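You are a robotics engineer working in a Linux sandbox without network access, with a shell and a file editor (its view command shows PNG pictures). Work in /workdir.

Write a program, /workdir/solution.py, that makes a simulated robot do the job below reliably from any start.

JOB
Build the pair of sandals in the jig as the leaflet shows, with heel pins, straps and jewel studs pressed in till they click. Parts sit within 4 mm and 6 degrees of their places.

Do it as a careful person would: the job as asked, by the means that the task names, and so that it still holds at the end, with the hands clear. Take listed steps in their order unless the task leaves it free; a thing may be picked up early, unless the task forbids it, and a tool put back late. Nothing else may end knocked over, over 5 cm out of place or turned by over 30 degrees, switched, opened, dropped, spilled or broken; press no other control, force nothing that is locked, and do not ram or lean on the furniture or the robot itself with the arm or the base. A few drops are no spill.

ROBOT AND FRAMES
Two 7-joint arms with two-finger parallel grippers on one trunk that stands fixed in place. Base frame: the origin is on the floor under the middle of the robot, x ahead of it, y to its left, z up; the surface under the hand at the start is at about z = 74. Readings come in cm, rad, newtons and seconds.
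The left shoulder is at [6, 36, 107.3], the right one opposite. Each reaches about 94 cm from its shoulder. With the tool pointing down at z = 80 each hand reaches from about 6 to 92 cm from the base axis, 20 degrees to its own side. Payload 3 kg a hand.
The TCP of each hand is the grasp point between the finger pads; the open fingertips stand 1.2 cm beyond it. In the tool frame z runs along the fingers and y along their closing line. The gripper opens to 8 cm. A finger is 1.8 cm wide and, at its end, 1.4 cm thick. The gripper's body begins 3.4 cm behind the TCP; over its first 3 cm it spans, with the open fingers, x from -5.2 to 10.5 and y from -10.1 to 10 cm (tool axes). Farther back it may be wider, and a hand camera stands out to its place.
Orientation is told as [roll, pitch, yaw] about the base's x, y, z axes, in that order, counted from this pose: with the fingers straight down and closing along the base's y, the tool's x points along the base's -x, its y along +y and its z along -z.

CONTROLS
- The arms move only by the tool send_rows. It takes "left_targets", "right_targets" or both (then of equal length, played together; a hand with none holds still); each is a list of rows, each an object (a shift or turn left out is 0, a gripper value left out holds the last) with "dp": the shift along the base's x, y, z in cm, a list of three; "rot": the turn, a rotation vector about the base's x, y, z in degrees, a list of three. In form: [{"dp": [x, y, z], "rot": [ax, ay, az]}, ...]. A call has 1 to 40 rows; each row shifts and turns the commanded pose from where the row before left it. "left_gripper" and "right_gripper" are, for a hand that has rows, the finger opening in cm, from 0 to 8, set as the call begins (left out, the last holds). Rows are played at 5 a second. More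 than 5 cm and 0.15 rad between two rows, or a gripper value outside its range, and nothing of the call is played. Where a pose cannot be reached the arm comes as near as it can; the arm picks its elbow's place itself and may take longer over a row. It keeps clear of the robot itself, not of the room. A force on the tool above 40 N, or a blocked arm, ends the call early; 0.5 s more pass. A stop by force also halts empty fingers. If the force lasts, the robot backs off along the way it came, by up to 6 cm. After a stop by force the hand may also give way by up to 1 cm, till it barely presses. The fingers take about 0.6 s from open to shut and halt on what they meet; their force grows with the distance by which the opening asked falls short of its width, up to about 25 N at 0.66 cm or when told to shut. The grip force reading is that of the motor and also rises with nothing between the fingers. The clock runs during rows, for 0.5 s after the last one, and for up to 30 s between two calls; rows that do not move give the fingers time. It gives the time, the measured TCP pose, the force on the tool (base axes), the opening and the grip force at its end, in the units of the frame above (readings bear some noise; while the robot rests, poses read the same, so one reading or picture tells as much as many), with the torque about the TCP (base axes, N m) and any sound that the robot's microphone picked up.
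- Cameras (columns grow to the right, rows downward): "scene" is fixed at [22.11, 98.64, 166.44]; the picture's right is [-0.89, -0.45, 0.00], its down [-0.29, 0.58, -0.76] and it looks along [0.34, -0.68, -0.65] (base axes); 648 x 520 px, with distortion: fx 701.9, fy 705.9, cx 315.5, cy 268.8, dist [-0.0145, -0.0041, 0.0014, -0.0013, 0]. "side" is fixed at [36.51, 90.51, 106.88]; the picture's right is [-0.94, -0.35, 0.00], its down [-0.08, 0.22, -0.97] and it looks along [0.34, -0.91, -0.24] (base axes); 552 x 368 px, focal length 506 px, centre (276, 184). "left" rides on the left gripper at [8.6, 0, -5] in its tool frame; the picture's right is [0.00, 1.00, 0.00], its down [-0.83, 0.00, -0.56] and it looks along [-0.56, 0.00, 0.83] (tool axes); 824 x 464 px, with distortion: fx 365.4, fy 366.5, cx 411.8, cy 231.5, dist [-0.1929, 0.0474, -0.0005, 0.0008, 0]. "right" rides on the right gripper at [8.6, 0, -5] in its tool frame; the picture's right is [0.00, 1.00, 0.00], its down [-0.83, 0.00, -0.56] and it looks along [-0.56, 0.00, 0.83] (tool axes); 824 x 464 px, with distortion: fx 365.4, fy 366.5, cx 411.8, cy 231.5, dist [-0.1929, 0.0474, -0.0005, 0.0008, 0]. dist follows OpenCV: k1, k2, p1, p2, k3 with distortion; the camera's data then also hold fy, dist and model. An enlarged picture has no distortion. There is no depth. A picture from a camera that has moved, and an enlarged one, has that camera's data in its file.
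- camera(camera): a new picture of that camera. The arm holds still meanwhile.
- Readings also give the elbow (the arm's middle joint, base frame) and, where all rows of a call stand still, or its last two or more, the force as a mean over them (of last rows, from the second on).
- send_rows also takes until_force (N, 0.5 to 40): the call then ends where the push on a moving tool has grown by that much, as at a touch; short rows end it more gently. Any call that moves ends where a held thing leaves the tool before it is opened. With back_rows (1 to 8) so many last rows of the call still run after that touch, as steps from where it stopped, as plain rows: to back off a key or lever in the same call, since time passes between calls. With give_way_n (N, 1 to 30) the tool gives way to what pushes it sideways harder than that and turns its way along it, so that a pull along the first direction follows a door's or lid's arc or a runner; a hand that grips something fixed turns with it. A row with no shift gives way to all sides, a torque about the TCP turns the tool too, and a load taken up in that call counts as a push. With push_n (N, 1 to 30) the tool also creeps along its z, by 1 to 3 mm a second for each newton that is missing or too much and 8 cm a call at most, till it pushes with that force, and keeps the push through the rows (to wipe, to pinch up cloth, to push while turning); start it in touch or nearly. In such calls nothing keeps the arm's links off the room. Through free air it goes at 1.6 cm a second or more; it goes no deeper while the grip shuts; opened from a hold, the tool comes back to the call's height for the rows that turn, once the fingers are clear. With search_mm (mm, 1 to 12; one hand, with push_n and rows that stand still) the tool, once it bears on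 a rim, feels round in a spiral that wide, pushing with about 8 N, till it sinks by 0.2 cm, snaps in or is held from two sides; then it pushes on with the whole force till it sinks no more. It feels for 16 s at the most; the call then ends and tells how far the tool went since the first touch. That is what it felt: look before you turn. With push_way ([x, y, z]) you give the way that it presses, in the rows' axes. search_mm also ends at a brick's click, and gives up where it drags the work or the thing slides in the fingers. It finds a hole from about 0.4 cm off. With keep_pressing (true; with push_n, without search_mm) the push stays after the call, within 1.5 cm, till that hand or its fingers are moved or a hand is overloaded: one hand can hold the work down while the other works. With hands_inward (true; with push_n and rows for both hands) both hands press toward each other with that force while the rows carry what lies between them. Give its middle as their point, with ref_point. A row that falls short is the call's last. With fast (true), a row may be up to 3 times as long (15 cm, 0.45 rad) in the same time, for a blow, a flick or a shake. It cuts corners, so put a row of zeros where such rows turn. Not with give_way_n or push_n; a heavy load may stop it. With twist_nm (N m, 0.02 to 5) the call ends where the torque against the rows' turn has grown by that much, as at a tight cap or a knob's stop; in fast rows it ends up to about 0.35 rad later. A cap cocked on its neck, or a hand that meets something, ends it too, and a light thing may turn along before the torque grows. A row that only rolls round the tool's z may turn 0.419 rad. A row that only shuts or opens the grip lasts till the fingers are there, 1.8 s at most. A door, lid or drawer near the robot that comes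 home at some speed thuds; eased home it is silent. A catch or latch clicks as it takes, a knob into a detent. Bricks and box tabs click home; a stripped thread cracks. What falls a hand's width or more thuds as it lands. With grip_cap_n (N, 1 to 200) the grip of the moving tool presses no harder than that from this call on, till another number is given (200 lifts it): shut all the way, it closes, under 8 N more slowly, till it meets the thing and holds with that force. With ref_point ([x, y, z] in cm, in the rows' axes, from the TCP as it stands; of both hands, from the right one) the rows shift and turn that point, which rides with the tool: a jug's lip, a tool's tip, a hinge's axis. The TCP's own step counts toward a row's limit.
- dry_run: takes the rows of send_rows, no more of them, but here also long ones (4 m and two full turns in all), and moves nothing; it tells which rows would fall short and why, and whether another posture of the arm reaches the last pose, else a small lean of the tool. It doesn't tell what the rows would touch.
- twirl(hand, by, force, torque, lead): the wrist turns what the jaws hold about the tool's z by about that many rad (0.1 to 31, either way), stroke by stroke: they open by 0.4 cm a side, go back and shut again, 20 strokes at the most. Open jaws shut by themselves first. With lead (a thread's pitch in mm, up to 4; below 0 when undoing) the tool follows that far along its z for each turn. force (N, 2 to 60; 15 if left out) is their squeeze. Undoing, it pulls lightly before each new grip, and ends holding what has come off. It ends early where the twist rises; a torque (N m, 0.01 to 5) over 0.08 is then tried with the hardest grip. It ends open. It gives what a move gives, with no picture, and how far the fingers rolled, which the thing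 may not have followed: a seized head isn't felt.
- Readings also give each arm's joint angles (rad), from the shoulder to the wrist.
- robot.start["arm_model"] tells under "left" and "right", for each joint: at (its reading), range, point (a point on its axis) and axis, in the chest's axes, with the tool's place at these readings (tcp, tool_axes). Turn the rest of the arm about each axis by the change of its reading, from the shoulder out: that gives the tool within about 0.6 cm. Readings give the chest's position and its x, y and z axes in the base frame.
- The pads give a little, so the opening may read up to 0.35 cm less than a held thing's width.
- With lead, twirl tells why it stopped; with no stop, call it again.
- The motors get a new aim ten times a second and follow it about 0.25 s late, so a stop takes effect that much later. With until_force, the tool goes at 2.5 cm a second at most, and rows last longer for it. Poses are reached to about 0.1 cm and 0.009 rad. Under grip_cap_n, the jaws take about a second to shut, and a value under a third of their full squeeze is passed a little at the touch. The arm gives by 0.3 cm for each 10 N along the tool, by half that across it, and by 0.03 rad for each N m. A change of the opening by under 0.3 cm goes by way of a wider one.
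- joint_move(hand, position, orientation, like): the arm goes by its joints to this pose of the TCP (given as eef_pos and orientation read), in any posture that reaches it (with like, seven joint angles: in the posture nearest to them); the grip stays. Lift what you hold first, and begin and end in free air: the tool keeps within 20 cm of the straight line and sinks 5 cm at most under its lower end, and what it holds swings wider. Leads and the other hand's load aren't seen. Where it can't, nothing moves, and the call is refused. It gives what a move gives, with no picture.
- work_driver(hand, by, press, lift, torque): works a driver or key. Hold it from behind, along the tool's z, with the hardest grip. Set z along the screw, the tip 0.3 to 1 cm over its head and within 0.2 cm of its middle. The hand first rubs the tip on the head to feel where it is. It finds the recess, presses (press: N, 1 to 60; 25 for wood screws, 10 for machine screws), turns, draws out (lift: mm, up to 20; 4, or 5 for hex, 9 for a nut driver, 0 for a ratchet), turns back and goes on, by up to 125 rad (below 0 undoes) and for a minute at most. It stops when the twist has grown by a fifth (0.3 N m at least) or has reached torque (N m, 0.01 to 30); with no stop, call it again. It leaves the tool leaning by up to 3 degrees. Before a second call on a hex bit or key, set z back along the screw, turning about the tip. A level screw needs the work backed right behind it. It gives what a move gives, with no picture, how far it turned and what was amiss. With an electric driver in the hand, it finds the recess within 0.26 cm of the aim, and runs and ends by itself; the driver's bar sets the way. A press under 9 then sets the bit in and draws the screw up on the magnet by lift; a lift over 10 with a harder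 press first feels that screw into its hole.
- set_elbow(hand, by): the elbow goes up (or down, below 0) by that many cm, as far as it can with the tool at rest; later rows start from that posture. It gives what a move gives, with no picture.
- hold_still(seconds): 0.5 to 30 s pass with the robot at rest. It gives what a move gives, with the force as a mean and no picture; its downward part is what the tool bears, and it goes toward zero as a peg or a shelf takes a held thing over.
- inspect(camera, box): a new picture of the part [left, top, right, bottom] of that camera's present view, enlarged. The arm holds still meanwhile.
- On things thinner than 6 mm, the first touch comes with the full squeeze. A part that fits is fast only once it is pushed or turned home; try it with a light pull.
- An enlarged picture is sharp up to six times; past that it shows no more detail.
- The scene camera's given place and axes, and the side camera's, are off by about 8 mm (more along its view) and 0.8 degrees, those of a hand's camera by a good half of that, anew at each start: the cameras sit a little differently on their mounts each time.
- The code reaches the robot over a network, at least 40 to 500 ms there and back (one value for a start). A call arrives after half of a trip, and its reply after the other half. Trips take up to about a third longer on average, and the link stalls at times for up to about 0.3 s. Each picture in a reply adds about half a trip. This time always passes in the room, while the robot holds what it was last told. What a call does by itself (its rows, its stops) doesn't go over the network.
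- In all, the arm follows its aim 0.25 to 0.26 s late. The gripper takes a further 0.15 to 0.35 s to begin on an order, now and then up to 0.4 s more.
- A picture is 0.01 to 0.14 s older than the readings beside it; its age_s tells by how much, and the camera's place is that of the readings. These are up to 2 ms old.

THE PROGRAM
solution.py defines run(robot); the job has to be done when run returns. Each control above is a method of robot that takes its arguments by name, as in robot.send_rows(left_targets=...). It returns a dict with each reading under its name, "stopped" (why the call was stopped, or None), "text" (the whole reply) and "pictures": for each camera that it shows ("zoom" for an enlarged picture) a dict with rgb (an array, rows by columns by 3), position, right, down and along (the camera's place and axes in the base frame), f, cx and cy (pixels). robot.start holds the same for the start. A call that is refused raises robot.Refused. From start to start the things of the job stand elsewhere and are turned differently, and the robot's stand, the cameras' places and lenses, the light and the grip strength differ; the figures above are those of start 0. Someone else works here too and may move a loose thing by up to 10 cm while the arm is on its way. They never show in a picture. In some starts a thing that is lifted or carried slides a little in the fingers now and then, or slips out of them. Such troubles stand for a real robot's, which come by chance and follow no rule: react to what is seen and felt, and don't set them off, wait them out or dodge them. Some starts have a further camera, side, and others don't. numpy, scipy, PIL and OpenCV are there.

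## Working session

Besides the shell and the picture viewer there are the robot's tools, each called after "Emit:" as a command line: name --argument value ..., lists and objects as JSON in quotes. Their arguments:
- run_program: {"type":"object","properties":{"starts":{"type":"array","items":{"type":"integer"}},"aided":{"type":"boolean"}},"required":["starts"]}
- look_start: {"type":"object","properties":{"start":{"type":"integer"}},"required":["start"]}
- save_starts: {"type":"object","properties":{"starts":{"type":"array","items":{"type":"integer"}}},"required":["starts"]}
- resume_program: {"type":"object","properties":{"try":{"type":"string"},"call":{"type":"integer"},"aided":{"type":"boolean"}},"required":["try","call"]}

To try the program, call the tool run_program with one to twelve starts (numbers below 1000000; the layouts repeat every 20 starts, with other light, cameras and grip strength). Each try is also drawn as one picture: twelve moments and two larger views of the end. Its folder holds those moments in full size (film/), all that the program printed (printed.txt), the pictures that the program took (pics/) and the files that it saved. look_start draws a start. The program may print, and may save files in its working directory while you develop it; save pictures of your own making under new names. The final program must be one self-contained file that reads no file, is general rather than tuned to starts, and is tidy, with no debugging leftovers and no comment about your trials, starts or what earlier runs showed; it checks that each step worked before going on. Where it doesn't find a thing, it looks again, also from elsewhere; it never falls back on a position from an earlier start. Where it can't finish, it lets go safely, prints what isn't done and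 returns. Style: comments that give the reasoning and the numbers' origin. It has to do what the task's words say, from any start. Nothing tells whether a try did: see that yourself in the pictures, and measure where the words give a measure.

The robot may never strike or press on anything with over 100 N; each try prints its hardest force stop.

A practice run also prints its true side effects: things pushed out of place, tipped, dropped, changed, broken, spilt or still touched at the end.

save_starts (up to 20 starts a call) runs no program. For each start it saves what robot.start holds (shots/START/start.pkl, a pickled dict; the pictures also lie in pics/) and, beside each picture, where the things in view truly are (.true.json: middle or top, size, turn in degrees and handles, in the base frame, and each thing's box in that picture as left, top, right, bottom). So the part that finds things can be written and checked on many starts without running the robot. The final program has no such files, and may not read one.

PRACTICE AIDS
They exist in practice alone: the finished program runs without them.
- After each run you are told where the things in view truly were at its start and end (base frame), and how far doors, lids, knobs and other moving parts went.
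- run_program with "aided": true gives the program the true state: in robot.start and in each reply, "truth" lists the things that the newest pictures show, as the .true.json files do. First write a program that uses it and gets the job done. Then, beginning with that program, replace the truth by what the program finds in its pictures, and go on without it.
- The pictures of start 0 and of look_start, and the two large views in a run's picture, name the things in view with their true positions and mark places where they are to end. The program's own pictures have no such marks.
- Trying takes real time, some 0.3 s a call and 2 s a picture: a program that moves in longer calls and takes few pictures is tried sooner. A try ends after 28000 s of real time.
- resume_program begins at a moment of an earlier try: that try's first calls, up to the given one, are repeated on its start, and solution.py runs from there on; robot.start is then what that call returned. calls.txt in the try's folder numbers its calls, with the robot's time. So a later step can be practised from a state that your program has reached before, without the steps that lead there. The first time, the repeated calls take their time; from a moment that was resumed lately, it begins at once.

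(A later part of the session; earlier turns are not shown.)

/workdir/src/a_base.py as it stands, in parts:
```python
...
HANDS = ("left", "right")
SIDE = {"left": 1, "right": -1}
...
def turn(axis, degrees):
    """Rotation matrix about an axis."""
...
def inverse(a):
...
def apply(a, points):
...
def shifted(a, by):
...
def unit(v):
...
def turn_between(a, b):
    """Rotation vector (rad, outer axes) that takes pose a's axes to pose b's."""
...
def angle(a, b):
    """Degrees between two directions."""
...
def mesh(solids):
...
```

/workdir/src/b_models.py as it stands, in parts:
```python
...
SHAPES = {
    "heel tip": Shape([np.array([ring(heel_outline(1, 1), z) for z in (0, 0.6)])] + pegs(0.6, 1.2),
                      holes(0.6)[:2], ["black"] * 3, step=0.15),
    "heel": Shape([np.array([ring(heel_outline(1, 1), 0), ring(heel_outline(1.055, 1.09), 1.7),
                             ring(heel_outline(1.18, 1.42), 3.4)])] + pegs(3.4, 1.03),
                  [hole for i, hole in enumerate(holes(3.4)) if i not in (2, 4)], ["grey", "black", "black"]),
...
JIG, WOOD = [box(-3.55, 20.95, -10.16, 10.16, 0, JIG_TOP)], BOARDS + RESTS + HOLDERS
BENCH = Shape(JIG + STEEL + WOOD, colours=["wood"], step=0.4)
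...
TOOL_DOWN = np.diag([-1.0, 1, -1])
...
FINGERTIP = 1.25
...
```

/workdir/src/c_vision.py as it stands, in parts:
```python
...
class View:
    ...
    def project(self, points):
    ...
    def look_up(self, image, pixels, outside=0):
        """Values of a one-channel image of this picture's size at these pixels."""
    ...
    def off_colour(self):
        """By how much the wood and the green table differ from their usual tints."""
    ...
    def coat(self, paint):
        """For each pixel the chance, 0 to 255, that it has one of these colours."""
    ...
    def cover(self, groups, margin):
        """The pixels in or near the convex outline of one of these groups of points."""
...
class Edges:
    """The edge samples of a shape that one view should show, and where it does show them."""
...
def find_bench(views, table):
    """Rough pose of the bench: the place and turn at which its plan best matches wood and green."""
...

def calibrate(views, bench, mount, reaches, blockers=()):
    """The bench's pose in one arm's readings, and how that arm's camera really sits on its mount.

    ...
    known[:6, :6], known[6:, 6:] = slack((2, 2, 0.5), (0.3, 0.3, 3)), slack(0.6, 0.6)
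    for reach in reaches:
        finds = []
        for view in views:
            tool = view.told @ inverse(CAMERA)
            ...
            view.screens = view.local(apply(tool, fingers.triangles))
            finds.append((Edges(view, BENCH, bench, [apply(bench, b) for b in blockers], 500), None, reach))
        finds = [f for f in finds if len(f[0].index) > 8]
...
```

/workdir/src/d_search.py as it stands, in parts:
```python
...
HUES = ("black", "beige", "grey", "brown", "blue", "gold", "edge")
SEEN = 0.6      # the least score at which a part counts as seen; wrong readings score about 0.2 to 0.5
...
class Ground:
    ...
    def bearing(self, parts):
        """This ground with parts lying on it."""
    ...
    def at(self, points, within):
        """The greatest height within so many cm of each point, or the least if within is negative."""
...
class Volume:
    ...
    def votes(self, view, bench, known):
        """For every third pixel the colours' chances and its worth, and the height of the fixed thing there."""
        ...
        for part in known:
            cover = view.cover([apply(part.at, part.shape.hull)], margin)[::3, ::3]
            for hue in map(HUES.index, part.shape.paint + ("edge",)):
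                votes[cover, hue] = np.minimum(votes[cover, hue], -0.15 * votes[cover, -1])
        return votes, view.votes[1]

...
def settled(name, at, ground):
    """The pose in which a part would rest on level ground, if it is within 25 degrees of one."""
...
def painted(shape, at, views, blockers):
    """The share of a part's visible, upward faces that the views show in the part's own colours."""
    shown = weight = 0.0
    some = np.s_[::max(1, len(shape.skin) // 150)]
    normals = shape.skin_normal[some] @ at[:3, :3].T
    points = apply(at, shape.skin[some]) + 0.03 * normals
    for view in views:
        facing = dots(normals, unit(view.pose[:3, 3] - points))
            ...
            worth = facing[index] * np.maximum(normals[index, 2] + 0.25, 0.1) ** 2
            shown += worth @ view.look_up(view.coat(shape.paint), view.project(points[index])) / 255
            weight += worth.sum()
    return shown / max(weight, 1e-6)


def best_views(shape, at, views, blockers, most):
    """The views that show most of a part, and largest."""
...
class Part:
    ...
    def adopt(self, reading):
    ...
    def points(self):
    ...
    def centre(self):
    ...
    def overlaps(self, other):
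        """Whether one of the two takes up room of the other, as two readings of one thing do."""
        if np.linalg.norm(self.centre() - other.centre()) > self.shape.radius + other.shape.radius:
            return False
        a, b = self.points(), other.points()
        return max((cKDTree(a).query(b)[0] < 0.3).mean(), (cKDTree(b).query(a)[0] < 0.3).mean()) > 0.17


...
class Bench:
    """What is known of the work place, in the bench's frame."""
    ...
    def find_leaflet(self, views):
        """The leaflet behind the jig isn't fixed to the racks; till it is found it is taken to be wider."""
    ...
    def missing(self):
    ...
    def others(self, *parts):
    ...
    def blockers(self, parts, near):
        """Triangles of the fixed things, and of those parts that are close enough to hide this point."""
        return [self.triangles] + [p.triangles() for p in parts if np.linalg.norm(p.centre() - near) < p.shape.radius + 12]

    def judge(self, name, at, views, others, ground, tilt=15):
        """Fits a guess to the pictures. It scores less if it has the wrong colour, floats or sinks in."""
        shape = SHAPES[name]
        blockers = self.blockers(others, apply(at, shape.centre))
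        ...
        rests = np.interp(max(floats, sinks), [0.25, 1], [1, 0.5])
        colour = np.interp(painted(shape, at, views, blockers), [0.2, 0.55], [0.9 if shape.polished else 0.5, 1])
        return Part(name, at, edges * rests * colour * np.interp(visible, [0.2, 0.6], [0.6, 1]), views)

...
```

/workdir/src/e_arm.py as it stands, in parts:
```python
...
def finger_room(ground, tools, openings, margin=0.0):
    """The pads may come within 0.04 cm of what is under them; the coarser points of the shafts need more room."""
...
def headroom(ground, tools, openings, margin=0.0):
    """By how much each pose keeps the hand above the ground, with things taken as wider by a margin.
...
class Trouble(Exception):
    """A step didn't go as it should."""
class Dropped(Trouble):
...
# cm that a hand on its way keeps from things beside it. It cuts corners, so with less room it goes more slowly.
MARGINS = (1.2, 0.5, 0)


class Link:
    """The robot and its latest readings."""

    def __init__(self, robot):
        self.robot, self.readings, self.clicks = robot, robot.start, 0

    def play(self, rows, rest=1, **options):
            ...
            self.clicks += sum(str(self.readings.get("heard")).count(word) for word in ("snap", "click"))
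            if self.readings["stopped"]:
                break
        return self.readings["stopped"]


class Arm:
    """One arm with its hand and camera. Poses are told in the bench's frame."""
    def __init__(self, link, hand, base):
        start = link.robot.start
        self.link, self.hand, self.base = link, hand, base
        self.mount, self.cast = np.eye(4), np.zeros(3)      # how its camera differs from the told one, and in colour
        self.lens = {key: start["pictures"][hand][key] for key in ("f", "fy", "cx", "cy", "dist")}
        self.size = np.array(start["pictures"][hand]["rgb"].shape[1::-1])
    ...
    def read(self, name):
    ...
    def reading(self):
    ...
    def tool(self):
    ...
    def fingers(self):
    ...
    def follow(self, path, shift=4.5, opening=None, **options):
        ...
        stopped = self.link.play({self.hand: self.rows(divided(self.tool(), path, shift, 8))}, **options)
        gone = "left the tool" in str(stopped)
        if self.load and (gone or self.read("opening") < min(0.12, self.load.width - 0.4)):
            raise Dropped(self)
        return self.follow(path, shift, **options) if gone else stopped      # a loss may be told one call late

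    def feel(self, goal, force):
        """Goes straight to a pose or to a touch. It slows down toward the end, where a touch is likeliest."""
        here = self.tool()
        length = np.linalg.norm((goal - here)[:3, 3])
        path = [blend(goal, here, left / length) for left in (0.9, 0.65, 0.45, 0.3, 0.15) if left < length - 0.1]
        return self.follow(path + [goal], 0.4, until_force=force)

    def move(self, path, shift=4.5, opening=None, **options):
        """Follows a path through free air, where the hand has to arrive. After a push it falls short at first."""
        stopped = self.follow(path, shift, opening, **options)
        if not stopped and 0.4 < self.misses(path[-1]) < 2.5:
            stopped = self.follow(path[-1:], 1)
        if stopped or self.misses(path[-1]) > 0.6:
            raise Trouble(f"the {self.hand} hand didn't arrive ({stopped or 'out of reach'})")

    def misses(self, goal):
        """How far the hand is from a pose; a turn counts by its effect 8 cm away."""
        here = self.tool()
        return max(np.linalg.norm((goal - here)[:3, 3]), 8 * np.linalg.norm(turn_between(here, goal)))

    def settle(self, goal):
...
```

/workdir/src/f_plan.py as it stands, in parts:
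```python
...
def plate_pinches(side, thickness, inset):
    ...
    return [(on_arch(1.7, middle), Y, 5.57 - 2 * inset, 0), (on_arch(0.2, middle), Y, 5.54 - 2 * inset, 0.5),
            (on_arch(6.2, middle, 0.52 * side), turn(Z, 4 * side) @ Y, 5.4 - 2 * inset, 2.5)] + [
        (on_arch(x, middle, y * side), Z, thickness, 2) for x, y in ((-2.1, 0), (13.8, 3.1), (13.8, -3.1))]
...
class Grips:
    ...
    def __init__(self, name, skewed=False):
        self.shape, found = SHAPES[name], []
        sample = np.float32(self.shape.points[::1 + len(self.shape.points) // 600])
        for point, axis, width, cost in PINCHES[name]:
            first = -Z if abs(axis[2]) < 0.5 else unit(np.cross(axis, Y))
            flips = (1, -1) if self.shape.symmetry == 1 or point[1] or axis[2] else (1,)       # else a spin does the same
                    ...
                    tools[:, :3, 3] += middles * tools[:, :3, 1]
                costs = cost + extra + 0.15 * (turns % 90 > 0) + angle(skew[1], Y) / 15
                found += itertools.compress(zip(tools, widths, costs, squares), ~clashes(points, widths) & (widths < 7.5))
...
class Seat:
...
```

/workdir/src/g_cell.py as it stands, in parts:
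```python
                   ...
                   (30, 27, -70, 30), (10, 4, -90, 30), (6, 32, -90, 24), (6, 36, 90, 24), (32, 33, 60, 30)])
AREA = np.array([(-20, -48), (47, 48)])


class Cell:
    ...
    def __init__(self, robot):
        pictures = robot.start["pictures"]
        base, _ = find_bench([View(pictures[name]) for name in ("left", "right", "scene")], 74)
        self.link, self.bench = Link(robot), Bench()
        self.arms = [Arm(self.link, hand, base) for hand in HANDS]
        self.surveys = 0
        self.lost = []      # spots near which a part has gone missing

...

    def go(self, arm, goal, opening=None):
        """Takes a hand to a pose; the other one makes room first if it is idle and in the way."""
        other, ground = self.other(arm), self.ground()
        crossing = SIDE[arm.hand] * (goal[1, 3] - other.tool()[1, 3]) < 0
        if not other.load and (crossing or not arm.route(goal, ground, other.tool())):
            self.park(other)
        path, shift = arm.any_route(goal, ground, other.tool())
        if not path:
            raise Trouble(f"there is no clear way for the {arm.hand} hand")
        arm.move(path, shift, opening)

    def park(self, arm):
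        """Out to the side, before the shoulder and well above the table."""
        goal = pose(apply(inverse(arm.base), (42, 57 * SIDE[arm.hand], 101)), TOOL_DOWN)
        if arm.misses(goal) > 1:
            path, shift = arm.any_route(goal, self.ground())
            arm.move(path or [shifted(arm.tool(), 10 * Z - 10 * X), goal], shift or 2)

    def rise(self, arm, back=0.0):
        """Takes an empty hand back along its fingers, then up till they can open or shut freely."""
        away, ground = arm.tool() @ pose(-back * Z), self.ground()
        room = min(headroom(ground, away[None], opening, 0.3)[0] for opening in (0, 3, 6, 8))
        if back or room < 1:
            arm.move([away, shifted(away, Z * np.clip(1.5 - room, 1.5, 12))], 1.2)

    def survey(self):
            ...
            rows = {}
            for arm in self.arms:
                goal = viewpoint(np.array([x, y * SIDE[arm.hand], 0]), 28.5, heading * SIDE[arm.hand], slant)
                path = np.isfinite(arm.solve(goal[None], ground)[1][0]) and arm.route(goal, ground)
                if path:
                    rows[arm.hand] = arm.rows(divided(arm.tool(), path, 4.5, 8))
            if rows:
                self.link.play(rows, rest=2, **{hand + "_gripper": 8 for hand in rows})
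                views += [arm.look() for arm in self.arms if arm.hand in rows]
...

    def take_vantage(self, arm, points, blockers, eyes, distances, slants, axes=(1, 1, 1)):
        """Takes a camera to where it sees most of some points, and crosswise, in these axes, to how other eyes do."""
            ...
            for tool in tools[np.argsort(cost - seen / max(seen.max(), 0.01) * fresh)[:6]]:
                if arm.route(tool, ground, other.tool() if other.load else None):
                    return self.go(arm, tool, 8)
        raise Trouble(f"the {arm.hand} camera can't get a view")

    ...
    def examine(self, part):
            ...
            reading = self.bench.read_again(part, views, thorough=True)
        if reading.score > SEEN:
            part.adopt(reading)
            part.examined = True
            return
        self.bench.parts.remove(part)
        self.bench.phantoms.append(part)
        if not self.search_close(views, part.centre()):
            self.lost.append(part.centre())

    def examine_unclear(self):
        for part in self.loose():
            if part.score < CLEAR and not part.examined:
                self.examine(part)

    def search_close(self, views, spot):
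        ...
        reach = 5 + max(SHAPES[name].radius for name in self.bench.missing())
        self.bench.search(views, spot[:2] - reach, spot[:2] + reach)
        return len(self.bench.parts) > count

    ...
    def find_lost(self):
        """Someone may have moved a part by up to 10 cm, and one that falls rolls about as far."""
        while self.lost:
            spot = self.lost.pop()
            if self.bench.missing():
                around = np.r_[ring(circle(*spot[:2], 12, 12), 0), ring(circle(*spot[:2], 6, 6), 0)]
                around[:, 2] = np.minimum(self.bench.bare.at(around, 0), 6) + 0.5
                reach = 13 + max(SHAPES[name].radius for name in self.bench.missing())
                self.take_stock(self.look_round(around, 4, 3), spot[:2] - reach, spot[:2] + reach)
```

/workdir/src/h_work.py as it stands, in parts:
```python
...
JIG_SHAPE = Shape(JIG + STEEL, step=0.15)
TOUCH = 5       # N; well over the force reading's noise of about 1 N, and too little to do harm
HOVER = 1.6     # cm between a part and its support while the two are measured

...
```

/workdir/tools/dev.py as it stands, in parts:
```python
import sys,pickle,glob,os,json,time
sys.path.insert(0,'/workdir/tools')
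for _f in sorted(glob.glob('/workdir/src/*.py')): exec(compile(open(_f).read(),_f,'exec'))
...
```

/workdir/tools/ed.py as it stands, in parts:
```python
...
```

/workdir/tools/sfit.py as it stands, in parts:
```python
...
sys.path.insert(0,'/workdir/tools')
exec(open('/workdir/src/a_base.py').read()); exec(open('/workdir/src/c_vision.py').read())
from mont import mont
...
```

View /workdir/view/a.png

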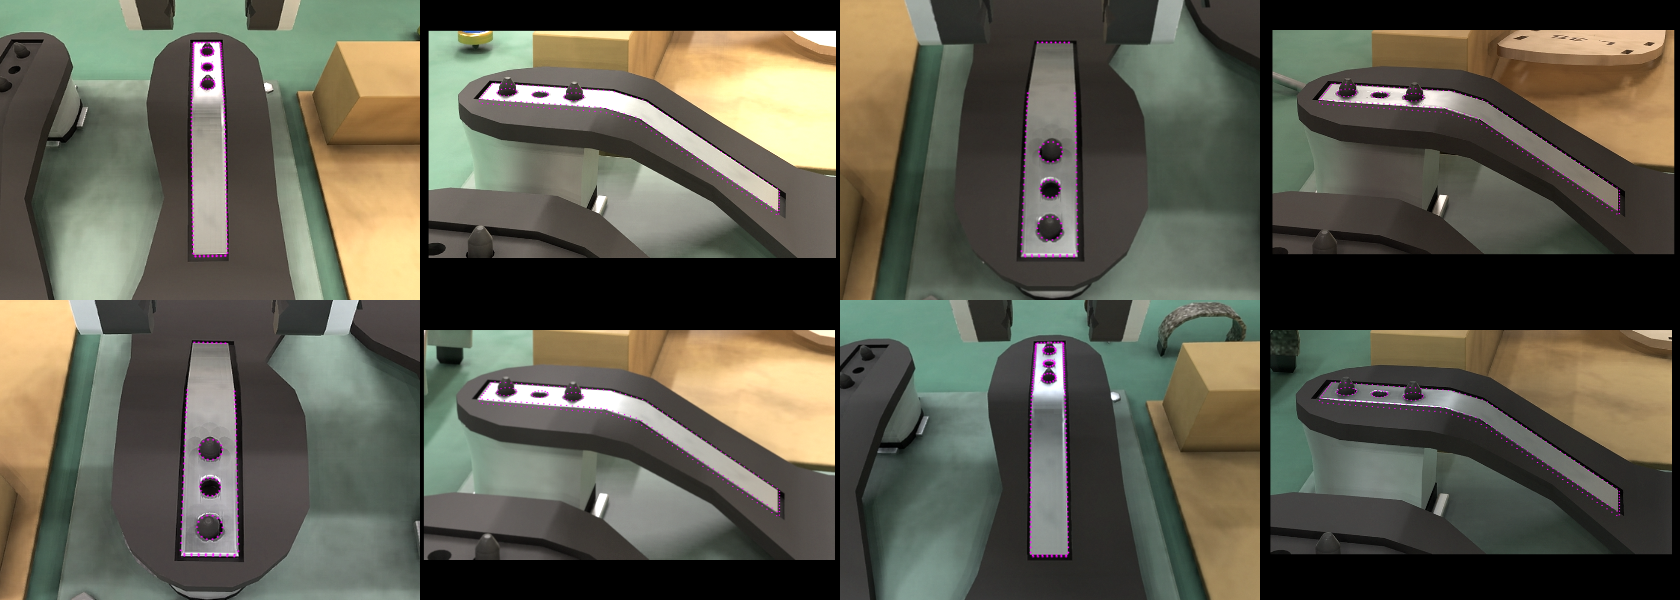

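```bash
cd /workdir && cp -r src src_bak2 && cd tools && cat > /tmp/e1.py <<'E'
import sys; sys.path.insert(0,'/workdir/tools')
from ed import *
# --- search
sub('d_search','''    """The share of a part's visible, upward faces that the views show in the part's own colours."""
    shown = weight = 0.0
''','''    """The share of a part's visible, upward faces that the views show in the part's own colours.

    Polished steel may show any colour, but where it is black it is only a sole's empty groove.
    """
    shown = weight = 0.0
''')
sub('d_search','''            shown += worth @ view.look_up(view.coat(shape.paint), view.project(points[index])) / 255
''','''            coat = 255 - view.coat(("black",)) if shape.polished else view.coat(shape.paint)
            shown += worth @ view.look_up(coat, view.project(points[index])) / 255
''')
sub('d_search','[0.9 if shape.polished else 0.5, 1])','[0.5, 1])')
sub('d_search','''        if np.linalg.norm(self.centre() - other.centre()) > self.shape.radius + other.shape.radius:
            return False
''','''        far = np.linalg.norm(self.centre() - other.centre()) > self.shape.radius + other.shape.radius
        if far or set(self.shape.paint).isdisjoint(other.shape.paint):
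            return False
''')
sub('d_search','''        """Triangles of the fixed things, and of those parts that are close enough to hide this point."""
        return [self.triangles] + [p.triangles() for p in parts if np.linalg.norm(p.centre() - near) < p.shape.radius + 12]
''','''        """Triangles of the fixed things, and of those parts that are close enough to hide this point.

        The parts are taken as 0.15 cm lower, so that a sole doesn't hide what lies in its groove.
        """
        return [self.triangles] + [p.triangles() - 0.15 * Z for p in parts if np.linalg.norm(p.centre() - near) < p.shape.radius + 12]
''')
sub('d_search','''            cover = view.cover([apply(part.at, part.shape.hull)], margin)[::3, ::3]
''','''            cover = view.cover([apply(part.at, part.shape.hull)], margin)[::3, ::3]
            if part.shape.paint == ("black",):      # steel that lies on it stands out all the same
                cover &= votes[..., HUES.index("grey")] < 0.4 * votes[..., -1]
''')
E
python /tmp/e1.py && cat > t_a.py <<'E'
from dev import *
exec(open('/workdir/tools/x_dev.py').read().split('_real_run')[0])
res=collections.defaultdict(list)
for d in sorted(glob.glob('/workdir/runs/016_*')):
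    for f in sorted(glob.glob(d+'/o*_seat.pkl')):
        vs,items=ld(f); n,at=items[0]; V=[_vload(v) for v in vs]
        res[n].append(painted(SHAPES[n],at,V,[mesh(JIG+WOOD)]))
    _vload.__defaults__[0].clear()
for n,v in res.items(): print(n,np.round(sorted(v),2)[:8])
for s in range(20):
    B=world(s); V=survey(s); o=[]
    for p in B.parts:
        if p.name=='shank':
            bl=B.blockers(B.others(p),p.centre()); o.append(round(painted(p.shape,p.at,best_views(p.shape,p.at,V,bl,4),bl),2))
    print(s,o,end='; ')
E
OMP_NUM_THREADS=1 python t_a.py; cat t_det.py
```

```text
heel tip [0.93 0.93 0.94 0.94 0.94 0.95 0.95 0.95]
heel [0.97 0.97 0.97 0.98 0.98 0.98 0.99 0.99]
left sole [0.81 0.83 0.88 0.89]
right sole [0.8  0.82 0.86 0.9 ]
shank [0.82 0.83 0.83 0.83 0.84 0.87 0.88 0.89]
left footbed [0.61 0.91 0.94 0.94]
right footbed [0.94 0.96 0.96 0.96 0.96]
pin [0.88 0.9  0.92 0.94 0.94 0.95 0.95 0.95]
tall strap [0.81 0.83 0.84 0.85 0.85 0.86 0.86 0.87]
low strap [0.83 0.84 0.87 0.87 0.87 0.87 0.88 0.9 ]
stud [0.65 0.66 0.67 0.69 0.69 0.71 0.71 0.72]
0 [np.float64(0.99), np.float64(0.98)]; 1 [np.float64(0.98), np.float64(0.99)]; 2 [np.float64(0.97)]; 3 [np.float64(0.98), np.float64(1.0)]; 4 [np.float64(0.98), np.float64(0.98)]; 5 [np.float64(0.95), np.float64(0.98)]; 6 [np.float64(0.97), np.float64(0.98)]; 7 [np.float64(1.0), np.float64(0.98)]; 8 [np.float64(0.91), np.float64(0.96)]; 9 [np.float64(0.99), np.float64(0.97)]; 10 [np.float64(0.96), np.float64(0.99)]; 11 [np.float64(0.98)]; 12 [np.float64(0.99)]; 13 [np.float64(0.99), np.float64(0.99)]; 14 [np.float64(1.0), np.float64(1.0)]; 15 [np.float64(0.97), np.float64(0.97)]; 16 [np.float64(1.0), np.float64(0.96)]; 17 [np.float64(0.98), np.float64(0.98)]; 18 [np.float64(0.98), np.float64(0.95)]; 19 [np.float64(0.98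), np.float64(0.99)]; from dev import *
for s in map(int,sys.argv[1:]):
    V=survey(s); T=truth(s%20); t=time.time(); B=Bench(); B.find_leaflet(V); t1=time.time()-t
    doubt=B.search(V,(-20,-48),(47,48)); line='leaf %.1f'%(B.clutter[-1][0,:,1].mean())
    def d(p): 
        c=[(np.linalg.norm(p.centre()-x[1]),x[3]) for x in T if x[0]==p.name] or [(99,0)]
        return min(c)
    for p in B.parts:
        dd,tl=d(p); ta=angle(p.at[:3,2],Z)
        if (dd>.5 and not (dd>15 and p.name in('stud','low strap'))) or (dd<.5 and abs(ta-tl)>10) or p.score<.68: line+=' | %s %.2f d%.1f t%d/%d'%(p.name,p.score,dd,ta,tl)
    miss=B.missing()
    for n in set(miss): line+=' || MISS %s x%d'%(n,miss.count(n))+''.join(' (%.2f d%.1f %s)'%(p.score,d(p)[0],p.centre().round()[:2]) for p in [p for p in doubt if p.name==n][:3])
    print(s,'%.0fs'%(time.time()-t),line,flush=True)
    pickle.dump(dict(leaf=B.clutter[-1],parts=[(p.name,p.at,p.score) for p in B.parts]),open('/workdir/view/world%d.pkl'%s,'wb'))
```

```bash
cd /workdir/tools && cat > /tmp/e2.py <<'E'
import sys; sys.path.insert(0,'/workdir/tools')
from ed import *
# --- arm
sub('e_arm','''    """The robot and its latest readings."""

    def __init__(self, robot):
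        self.robot, self.readings, self.clicks = robot, robot.start, 0
''','''    """The robot, its latest readings, and the count of the clicks that it has heard."""

    def __init__(self, robot):
        self.robot, self.readings, self.clicks, self.arms = robot, robot.start, 0, []
''')
sub('e_arm','''            if self.readings["stopped"]:
                break
''','''            for arm in self.arms:
                gone = f"({arm.hand} hand): the held thing left" in str(self.readings["stopped"])
                if arm.load and (gone or arm.read("opening") < min(0.12, arm.load.width - 0.4)):
                    raise Dropped(arm)
            if self.readings["stopped"]:
                break
''')
sub('e_arm','''        gone = "left the tool" in str(stopped)
        if self.load and (gone or self.read("opening") < min(0.12, self.load.width - 0.4)):
            raise Dropped(self)
        return self.follow(path, shift, **options) if gone else stopped      # a loss may be told one call late
''','''        late = "left the tool" in str(stopped)        # a loss that has been dealt with may be told one call late
        return self.follow(path, shift, **options) if late else stopped
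''')
sub('e_arm','''        self.link, self.hand, self.base = link, hand, base
''','''        self.link, self.hand, self.base = link, hand, base
        link.arms.append(self)
''')
sub('e_arm','''            raise Trouble(f"the {self.hand} hand didn't arrive ({stopped or 'out of reach'})")
''','''            raise Trouble(f"the {self.hand} hand didn't arrive ({stopped or 'out of reach'})")
        if self.touches():
            raise Trouble(f"the {self.hand} hand touches something")

    def touches(self):
        return np.linalg.norm(self.read("wrist_force")) > TOUCH
''')
sub('e_arm','''            here = self.tool()
            if np.linalg.norm((goal - here)[:3, 3]) > 0.07 or np.linalg.norm(turn_between(here, goal)) > 0.009:
                self.follow([goal])
''','''            here = self.tool()
            off = np.linalg.norm((goal - here)[:3, 3]) > 0.07 or np.linalg.norm(turn_between(here, goal)) > 0.009
            if off and not self.touches():
                self.follow([goal])

    def wound_up(self):
        """With the upper arm upright, joints 1 and 3 share an axis and drift apart, till one of them is at its end."""
        return np.abs(self.read("joint angles")[[0, 2]]).max() > 1.2

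    def unwind(self):
        """Goes back to the usual posture, with the elbow up. The hand swings about on the way."""
        like = self.postures(self.tool()[None])[0][0]
        self.link.readings = self.link.robot.joint_move(hand=self.hand, position=self.read("eef_pos").tolist(),
                                                        orientation=self.read("orientation").tolist(), like=like.tolist())
''')
sub('e_arm','''MARGINS = (1.2, 0.5, 0)
''','''MARGINS = (1.2, 0.5, 0)
TOUCH = 5       # N; well over the force reading's noise of about 1 N, and too little to do harm
''')
sub('h_work','''TOUCH = 5       # N; well over the force reading's noise of about 1 N, and too little to do harm
''','')
# --- cell
sub('g_cell','''        self.link, self.bench = Link(robot), Bench()
        self.arms = [Arm(self.link, hand, base) for hand in HANDS]
        self.surveys = 0
''','''        self.link, self.bench = Link(robot), Bench()
        self.arms = [Arm(self.link, hand, base) for hand in HANDS]
        self.surveys, self.calibrated = 0, False
''')
between('g_cell','''    def go(self, arm, goal, opening=None):''','''    def rise(self''','''    def go(self, arm, goal, opening=None):
        """Takes a hand to a pose; the other one makes room first if it is idle and in the way."""
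        other, ground = self.other(arm), self.ground()
        if not other.load and other.misses(self.parking(other)) > 1:
            path = SIDE[arm.hand] * (goal[1, 3] - other.tool()[1, 3]) > 0 and arm.route(goal, ground, other.tool())
            if not path or not arm.can_follow(path):
                self.park(other)
        path, shift = arm.any_route(goal, ground, other.tool())
        if not path:
            raise Trouble(f"there is no clear way for the {arm.hand} hand")
        arm.move(path, shift, opening)

    def parking(self, arm):
        """Out to the side, before the shoulder and 27 cm above the table."""
        return pose(apply(inverse(arm.base), (42, 57 * SIDE[arm.hand], 101)), TOOL_DOWN)

    def park(self, arm):
        goal = self.parking(arm)
        if arm.misses(goal) > 1:
            path, shift = arm.any_route(goal, self.ground())
            arm.move(path or [shifted(arm.tool(), 10 * Z - 10 * X), goal], shift or 2)
        if arm.wound_up():
            arm.unwind()

''')
between('g_cell','''        for arm in self.arms:
            own = [view for view in views if view.hand == arm.hand]''','''    def take_vantage''','''        fits = [calibrate([view for view in views if view.hand == arm.hand], arm.base, arm.mount) for arm in self.arms]
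        if min(score for *_, score in fits) < 0.5:
            for arm in self.arms:
                arm.base, _ = find_bench(views, TABLE)
            raise Trouble("the jig and the racks aren't where they seemed to be")
        for arm, (base, mount, _) in zip(self.arms, fits):
            own = [view for view in views if view.hand == arm.hand]
            arm.base, arm.mount, arm.cast = base, mount, np.median([view.off_colour() for view in own], axis=0)
            for view in own:
                view.pose, view.cast = inverse(arm.base) @ view.pose, arm.cast
        self.bench.find_leaflet(views)
        self.calibrated = True

''')
sub('g_cell','''("left", "right", "scene")], 74)''','''("left", "right", "scene")], TABLE)''')
sub('g_cell','''AREA = np.array([(-20, -48), (47, 48)])
''','''AREA = np.array([(-20, -48), (47, 48)])
TABLE = 74      # its height in the base frame, as the robot's data give it
''')
sub('c_vision','def calibrate(views, bench, mount, reaches, blockers=()):','def calibrate(views, bench, mount):')
sub('c_vision','''    for reach in reaches:
        finds = []
        for view in views:''','''    for reach in (1.6, 1.2, 0.8, 0.5, 0.3, 0.2, 0.12):
        finds = []
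        for view in views:''')
sub('c_vision','Edges(view, BENCH, bench, [apply(bench, b) for b in blockers], 500)','Edges(view, BENCH, bench, most=500)')
sub('g_cell','''                if arm.route(tool, ground, other.tool() if other.load else None):
                    return self.go(arm, tool, 8)
''','''                path = arm.route(tool, ground, other.tool() if other.load else None)
                if path and (not other.load or arm.can_follow(path)):
                    return self.go(arm, tool, 8)
''')
sub('g_cell','''        if reading.score > SEEN:
            part.adopt(reading)
            part.examined = True
            return
        self.bench.parts.remove(part)
        self.bench.phantoms.append(part)
        if not self.search_close(views, part.centre()):
            self.lost.append(part.centre())

    def examine_unclear(self):
        for part in self.loose():
''','''        part.examined = True
        if reading.score > SEEN:
            part.adopt(reading)
        elif not part.fitted:
            self.bench.parts.remove(part)
            self.bench.phantoms.append(part)
            if not self.search_close(views, part.centre()):
                self.lost.append(part.centre())

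    def examine_unclear(self):
        for part in self.resting():
''')
sub('g_cell','''        """Someone may have moved a part by up to 10 cm, and one that falls rolls about as far."""
        while self.lost:
            spot = self.lost.pop()
            if self.bench.missing():
''','''        """Someone may have moved a part by up to 10 cm, and one that falls mostly rolls no farther."""
        while self.lost:
            spot, count = self.lost.pop(), len(self.bench.missing())
            if count:
''')
sub('g_cell','''spot[:2] - reach, spot[:2] + reach)
''' if 0 else '''                self.take_stock(self.look_round(around, 4, 3), spot[:2] - reach, spot[:2] + reach)
''','''                self.take_stock(self.look_round(around, 4, 3), spot[:2] - reach, spot[:2] + reach)
                if len(self.bench.missing()) >= count and not self.lost:
                    self.take_stock(self.survey(), *AREA)
''')
# --- plan
sub('f_plan','turn(Z, 4 * side) @ Y, 5.4 - 2 * inset, 2.5)]','turn(Z, 4 * side) @ Y, 5.4 - 2 * inset, 1.5)]')
sub('f_plan','''                costs = cost + extra + 0.15''','''                costs = cost + extra * leverage + 0.15''')
sub('f_plan','''        sample = np.float32(self.shape.points[::1 + len(self.shape.points) // 600])
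''','''        sample = np.float32(self.shape.points[::1 + len(self.shape.points) // 600])
        leverage = max(1, self.shape.radius / 4)        # a long part's weight wrings it out of the pads' tips
''')
E
python /tmp/e2.py; grep -n "find_bench\|calibrate(" ../tools/*.py | cut -c1-120 | head
```

```text
../tools/t_cal.py:5:    b0,q=find_bench([View(st['pictures'][k]) for k in ('left','right','scene')],74); t1=time.time()-
../tools/t_cal.py:9:        b,m,q=calibrate(V,b0,np.eye(4),[1.6,1.2,.8,.5,.3,.2,.12])
../tools/x_dev.py:59:    global find_bench
../tools/x_dev.py:60:    keep, find_bench = find_bench, lambda *a: (pose(), 1)
../tools/x_dev.py:61:    j = Job(robot); find_bench = keep
../tools/x_survey.py:6:    t = time.time(); j.calibrate(views)
```

```bash
cd /workdir/tools && cat >> ../src/f_plan.py <<'E'


# ---------------------------------------------------------------- shoving a part out of a corner

Shove = collections.namedtuple("Shove", "cost arm start travel opening")
# The hand may lean by up to 54 degrees to any side, and be turned any way about its fingers.
ATTITUDES = np.array([turn(turn(Z, way) @ X, lean) @ turn(Z, spin) @ TOOL_DOWN for lean in (0, 18, 36, 45, 54)
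                      for way in range(0, 360, 20 if lean else 360) for spin in range(0, 360, 15)])
BEHIND = 1.8    # cm from the part to the middle of the fingertip at first; the shut fingers are 2.8 cm across


def best_shove(part, travel, ground, arms):
    """The easiest way to shove a part along with the shut fingers, or with one of the open ones, if there is any."""
    way, middle = unit(travel), apply(part.at, part.shape.middle)
    ahead, beside = ((part.points() - middle) @ np.c_[way, np.cross(Z, way)]).T
    behind = middle + way * (ahead[np.abs(beside) < 1].min() - BEHIND)
    steps = [pose(way * distance) for distance in np.arange(0, np.linalg.norm(travel) + BEHIND)]
    alone, together, found = BARE_TABLE.bearing([part]), ground.bearing([part]), []
    for arm, (opening, finger) in itertools.product(arms, ((0, 0), (8, 4.6))):
        tools = np.array([pose(behind - rotation @ (0, finger, FINGERTIP), rotation) for rotation in ATTITUDES])
        tools = tools[arm.may_reach(tools)]
        tools[:, 2, 3] -= np.min([headroom(ground, step @ tools, opening, 0.2) for step in steps], axis=0)
        bite = -np.min([finger_room(alone, step @ tools, opening) for step in steps[:5]], axis=0)
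        fine = (bite > 0.4) & (headroom(together, tools, opening) > -0.01)
        tools, bite = tools[fine], bite[fine]
        costs = sum(arm.solve(step @ tools, ground)[1] + 0.5 * (headroom(ground, step @ tools, opening, 0.8) < -0.01)
                    for step in (steps[0], steps[-1])) / 2
        costs += (angle(tools[:, :3, 2], -Z) / 45) ** 2 + 2 * (bite.max(initial=0) - bite)
        found += [Shove(costs[i], arm, tools[i], steps[-1][:3, 3], opening) for i in np.argsort(costs)[:1] if np.isfinite(costs[i])]
    return min(found, key=lambda shove: shove.cost, default=None)


def shoves(part, ground, arms):
    """Ways to shove a part to where it can be picked up, best first."""
    points, goals = part.points(), []
    for heading in range(0, 360, 20):
        for distance in range(1, 13):
            travel = turn(Z, heading) @ X * distance
            if (ground.at(points + travel, 0.1) > points[:, 2] + 0.15).any() or (points + travel)[:, 0].min() < TABLE_EDGE + 4:
                break
            for skewed in (False, True) * (distance in (3, 7, 12)):
                grips = grips_of(part.name, skewed)
                costs = [hold.cost + grips.costs[hold.number] for hold in grips.holds(shifted(part.at, travel), ground, arms).values()]
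                if costs:
                    goals.append((np.median(sorted(costs)[:9]) + 4 / len(costs) + 0.08 * distance, travel))
                    break
    found = [(cost, best_shove(part, travel, ground, arms)) for cost, travel in sorted(goals, key=lambda goal: goal[0])[:16]]
    return sorted((shove._replace(cost=shove.cost + cost) for cost, shove in found if shove), key=lambda shove: shove.cost)
E
cat > t_shove.py <<'E'
from dev import *
class R: start=ld('/workdir/shots/0/start.pkl')
for s,name,xy in eval(sys.argv[1]):
    B=world(s); L=Link(R); arms=[Arm(L,h,pose((52.6,Y0[s%20],74))) for h in HANDS]
    p=min([p for p in B.parts if p.name==name],key=lambda p:np.linalg.norm(p.centre()[:2]-xy))
    l=settled(p.name,p.at,B.bare)
    if l is not None: p.at=l
    t=time.time(); S=shoves(p,B.bare.bearing(B.others(p)),arms); print('L',s,name,eul(p.at),len(S),'%.0fs'%(time.time()-t))
    for x in S[:5]: print('   %.1f'%x.cost,x.arm.hand,x.travel.round(1),x.opening,'at',x.start[:3,3].round(1),'z',x.start[:3,2].round(2),'y',x.start[:3,1].round(2))
E
OMP_NUM_THREADS=1 python t_shove.py "[(5,'heel tip',(41.7,29.7)),(18,'heel tip',(41.3,28.1)),(8,'shank',(3.6,40.7))]"
```

```text
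L 5 heel tip [41.74 29.69  0.    0.    0.   51.64] 0 20s
L 18 heel tip [41.28 28.08  0.    0.    0.   34.43] 0 12s
L 8 shank [   7.15   40.83    0.59   -0.    -17.63 -178.04] 7 60s
   1.9 left [8. 0. 0.] 8 at [-7.7 40.4  3.1] z [-0.27  0.15 -0.95] y [ 0.96  0.02 -0.27]
   2.2 left [13.  0.  0.] 8 at [-7.7 40.4  3.1] z [-0.27  0.15 -0.95] y [ 0.96  0.02 -0.27]
   3.2 left [-8.  0.  0.] 8 at [15.5 40.7  1.7] z [ 0.  0. -1.] y [-1.  0.  0.]
   5.3 left [4. 0. 0.] 0 at [-3.6 40.7  1.6] z [ 0.  0. -1.] y [0.97 0.26 0.  ]
   6.8 left [3.8 1.4 0. ] 8 at [ 1.  37.5  2.8] z [ 0.2  -0.24 -0.95] y [-0.94  0.23 -0.25]
```

```bash
cd /workdir/tools && cat > /tmp/e3.py <<'E'
import sys; sys.path.insert(0,'/workdir/tools')
from ed import *
between('f_plan','def shoves(part, ground, arms):','','''def shoves(part, ground, arms):
    """Ways to shove a part to where it can be picked up, best first."""
    points, found = part.points(), []
    for heading in range(0, 360, 20):
        for distance in (3, 7, 11):
            travel = turn(Z, heading) @ X * distance
            swept = points + np.linspace(0, travel, 2 * distance)[1:, None]
            clear = (ground.at(swept, 0.1) < swept[..., 2] + 0.15).all() and swept[..., 0].min() > TABLE_EDGE + 4
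            shove = clear and best_shove(part, travel, ground, arms)
            if not shove:
                break
            for grips in (grips_of(part.name, False), grips_of(part.name, True)):
                costs = [hold.cost + grips.costs[hold.number] for hold in grips.holds(shifted(part.at, travel), ground, arms).values()]
                if costs:       # it won't go quite straight, so the more ways to hold it the better
                    found.append(shove._replace(cost=shove.cost + np.median(sorted(costs)[:9]) + 4 / len(costs) + 0.08 * distance))
                    break
    return sorted(found, key=lambda shove: shove.cost)
''')
E
python /tmp/e3.py; OMP_NUM_THREADS=1 python t_shove.py "[(5,'heel tip',(41.7,29.7)),(18,'heel tip',(41.3,28.1)),(8,'shank',(3.6,40.7))]"
```

```text
L 5 heel tip [41.74 29.69  0.    0.    0.   51.64] 0 31s
L 18 heel tip [41.28 28.08  0.    0.    0.   34.43] 0 13s
L 8 shank [   7.15   40.83    0.59   -0.    -17.63 -178.04] 7 54s
   1.9 left [8. 0. 0.] 8 at [-7.7 40.4  3.1] z [-0.27  0.15 -0.95] y [ 0.96  0.02 -0.27]
   2.1 left [12.  0.  0.] 8 at [-7.7 40.4  3.1] z [-0.27  0.15 -0.95] y [ 0.96  0.02 -0.27]
   3.2 left [-8.  0.  0.] 8 at [15.5 40.7  1.7] z [ 0.  0. -1.] y [-1.  0.  0.]
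   5.3 left [4. 0. 0.] 0 at [-3.6 40.7  1.6] z [ 0.  0. -1.] y [0.97 0.26 0.  ]
   6.8 left [3.8 1.4 0. ] 8 at [ 1.  37.5  2.8] z [ 0.2  -0.24 -0.95] y [-0.94  0.23 -0.25]
```

```bash
cd /workdir/tools && cat > t_a.py <<'E'
from dev import *
class R: start=ld('/workdir/shots/0/start.pkl')
for s,name,xy in [(5,'heel tip',(41.7,29.7)),(18,'heel tip',(41.3,28.1))]:
    B=world(s); L=Link(R); arms=[Arm(L,h,pose((52.6,Y0[s%20],74))) for h in HANDS]; arm=arms[0]
    part=min([p for p in B.parts if p.name==name],key=lambda p:np.linalg.norm(p.centre()[:2]-xy)); part.at=settled(part.name,part.at,B.bare)
    print(s,B.clutter[-1][0].round(1).tolist(),[(p.name,p.centre().round(1)) for p in B.others(part) if np.linalg.norm(p.centre()-part.centre())<16])
    ground=B.bare
    for heading in (60,80,100,120,140,160,180,200):
      travel=turn(Z,heading)@X*3
      way, middle = unit(travel), apply(part.at, part.shape.middle)
      ahead, beside = ((part.points() - middle) @ np.c_[way, np.cross(Z, way)]).T
      behind = middle + way * (ahead[np.abs(beside) < 1].min() - BEHIND)
      steps = [pose(way * distance) for distance in np.arange(0, np.linalg.norm(travel) + BEHIND)]
      alone, together = BARE_TABLE.bearing([part]), ground.bearing([part])
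      for opening,finger in ((0,0),(8,4.6)):
        tools = np.array([pose(behind - rotation @ (0, finger, FINGERTIP), rotation) for rotation in ATTITUDES])
        tools = tools[arm.may_reach(tools)]; n0=len(tools)
        if not n0: print(heading,opening,0); continue
        tools[:, 2, 3] -= np.min([headroom(ground, step @ tools, opening, 0.2) for step in steps], axis=0)
        bite = -np.min([finger_room(alone, step @ tools, opening) for step in steps[:5]], axis=0)
        a=bite>.4; b=headroom(together, tools, opening) > -0.01; c=np.isfinite(arm.solve(tools,ground)[1]); d=np.isfinite(arm.solve(steps[-1]@tools,ground)[1])
        print(heading,opening,n0,'bite',a.sum(),'start',(a&b).sum(),'ik',(a&c).sum(),(a&b&c&d).sum())
E
OMP_NUM_THREADS=1 python t_a.py;  OMP_NUM_THREADS=1 python t_why.py "[(5,'heel tip',(41.7,29.7)),(18,'heel tip',(41.3,28.1))]"
```

```text
5 [[31.6, -21.4, 0.0], [52.1, -21.4, 0.0], [52.1, 21.4, 0.0], [31.6, 21.4, 0.0]] [('pin', array([28.9, 39. ,  1. ]))]
60 0 336 bite 3 start 3 ik 3 0
60 8 368 bite 2 start 2 ik 2 0
80 0 264 bite 0 start 0 ik 0 0
80 8 269 bite 0 start 0 ik 0 0
100 0 120 bite 0 start 0 ik 0 0
100 8 170 bite 0 start 0 ik 0 0
120 0 0
120 8 93 bite 0 start 0 ik 0 0
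140 0 0
140 8 35 bite 0 start 0 ik 0 0
160 0 0
160 8 0
180 0 0
180 8 0
200 0 0
200 8 0
18 [[31.6, -21.4, 0.0], [52.1, -21.4, 0.0], [52.1, 21.4, 0.0], [31.6, 21.4, 0.0]] []
60 0 384 bite 1 start 1 ik 1 0
60 8 403 bite 0 start 0 ik 0 0
80 0 288 bite 0 start 0 ik 0 0
80 8 300 bite 0 start 0 ik 0 0
100 0 192 bite 0 start 0 ik 0 0
100 8 202 bite 0 start 0 ik 0 0
120 0 0
120 8 127 bite 0 start 0 ik 0 0
140 0 0
140 8 57 bite 0 start 0 ik 0 0
160 0 0
160 8 3 bite 0 start 0 ik 0 0
180 0 0
180 8 0
200 0 0
200 8 12 bite 0 start 0 ik 0 0
L 5 heel tip [41.74 29.69  0.    0.    0.   51.64] leaf y [-21.4 -21.4  21.4  21.4] x [31.6 52.1 52.1 31.6]
  skew False 759 {'fingers': 759, 'body': 21, 'runin': 37, 'may': 11, 'ik': 19, 'spare': 20, 'wrist': 279, 'lean': 759}
     all but {'fingers': 0, 'body': 0, 'runin': 0, 'may': 0, 'ik': 0, 'spare': 0, 'wrist': 0, 'lean': 0} all but body+runin 11 all but reach 10
       free: d 71.8 lean 53 roll 0 w 3.4 ik False spare 0.00(j4) wrist -0.4 back dir [-0.63  0.5   0.59] x [ 0.46 -0.36  0.81]
       free: d 72.4 lean 44 roll 0 w 3.4 ik False spare 0.00(j4) wrist -1.2 back dir [-0.55  0.44  0.71] x [ 0.55 -0.44  0.71]
       free: d 72.9 lean 35 roll 0 w 3.4 ik False spare 0.00(j4) wrist 4.5 back dir [-0.46  0.36  0.81] x [ 0.63 -0.5   0.59]
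       free: d 73.3 lean 35 roll 0 w 3.4 ik False spare 0.00(j4) wrist 7.4 back dir [-0.46  0.36  0.81] x [ 0.63 -0.5   0.59]
  skew True 2188 {'fingers': 2188, 'body': 133, 'runin': 184, 'may': 45, 'ik': 53, 'spare': 43, 'wrist': 778, 'lean': 2188}
     all but {'fingers': 0, 'body': 0, 'runin': 0, 'may': 0, 'ik': 0, 'spare': 0, 'wrist': 0, 'lean': 0} all but body+runin 25 all but reach 75
       free: d 71.9 lean 49 roll 9 w 3.8 ik False spare 0.00(j4) wrist -0.3 back dir [-0.6   0.48  0.64] x [ 0.63 -0.21  0.75]
       free: d 72.2 lean 49 roll 9 w 3.7 ik False spare 0.00(j4) wrist -2.0 back dir [-0.6   0.48  0.64] x [ 0.63 -0.21  0.75]
       free: d 72.5 lean 39 roll 8 w 4.0 ik False spare 0.00(j4) wrist 0.0 back dir [-0.5   0.4   0.77] x [ 0.45 -0.64  0.63]
       free: d 72.7 lean 39 roll 8 w 3.7 ik False spare -0.14(j7) wrist 2.3 back dir [-0.5   0.4   0.77] x [ 0.72 -0.29  0.63]
L 18 heel tip [41.28 28.08  0.    0.    0.   34.43] leaf y [-21.4 -21.4  21.4  21.4] x [31.6 52.1 52.1 31.6]
  skew False 759 {'fingers': 759, 'body': 25, 'runin': 39, 'may': 30, 'ik': 36, 'spare': 29, 'wrist': 330, 'lean': 759}
     all but {'fingers': 0, 'body': 1, 'runin': 0, 'may': 0, 'ik': 0, 'spare': 0, 'wrist': 0, 'lean': 0} all but body+runin 23 all but reach 20
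       free: d 73.8 lean 53 roll 0 w 3.4 ik False spare 0.00(j4) wrist 3.3 back dir [-0.46  0.67  0.59] x [ 0.33 -0.48  0.81]
       free: d 74.2 lean 44 roll 0 w 3.4 ik False spare 0.00(j4) wrist 6.3 back dir [-0.4   0.58  0.71] x [ 0.4  -0.58  0.71]
       free: d 74.5 lean 35 roll 0 w 3.4 ik False spare 0.00(j4) wrist 8.5 back dir [-0.33  0.48  0.81] x [ 0.46 -0.67  0.59]
       free: d 74.8 lean 35 roll 0 w 3.4 ik False spare 0.00(j4) wrist 7.7 back dir [-0.33  0.48  0.81] x [ 0.46 -0.67  0.59]
  skew True 2188 {'fingers': 2188, 'body': 65, 'runin': 119, 'may': 86, 'ik': 100, 'spare': 83, 'wrist': 907, 'lean': 2188}
     all but {'fingers': 0, 'body': 12, 'runin': 0, 'may': 0, 'ik': 0, 'spare': 0, 'wrist': 0, 'lean': 0} all but body+runin 69 all but reach 42
       free: d 73.1 lean 18 roll 18 w 1.0 ik False spare 0.00(j4) wrist 6.2 back dir [-0.31 -0.02  0.95] x [-0.22  0.97 -0.05]
       free: d 73.5 lean 19 roll 14 w 1.0 ik False spare 0.00(j4) wrist 4.8 back dir [-0.3   0.14  0.94] x [-0.22  0.95 -0.21]
       free: d 73.9 lean 24 roll 10 w 1.0 ik False spare 0.00(j4) wrist 7.1 back dir [-0.28  0.31  0.91] x [-0.22  0.9  -0.37]
       free: d 74.0 lean 49 roll 9 w 3.8 ik False spare 0.00(j4) wrist 3.7 back dir [-0.43  0.63  0.64] x [ 0.54 -0.39  0.75]
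```

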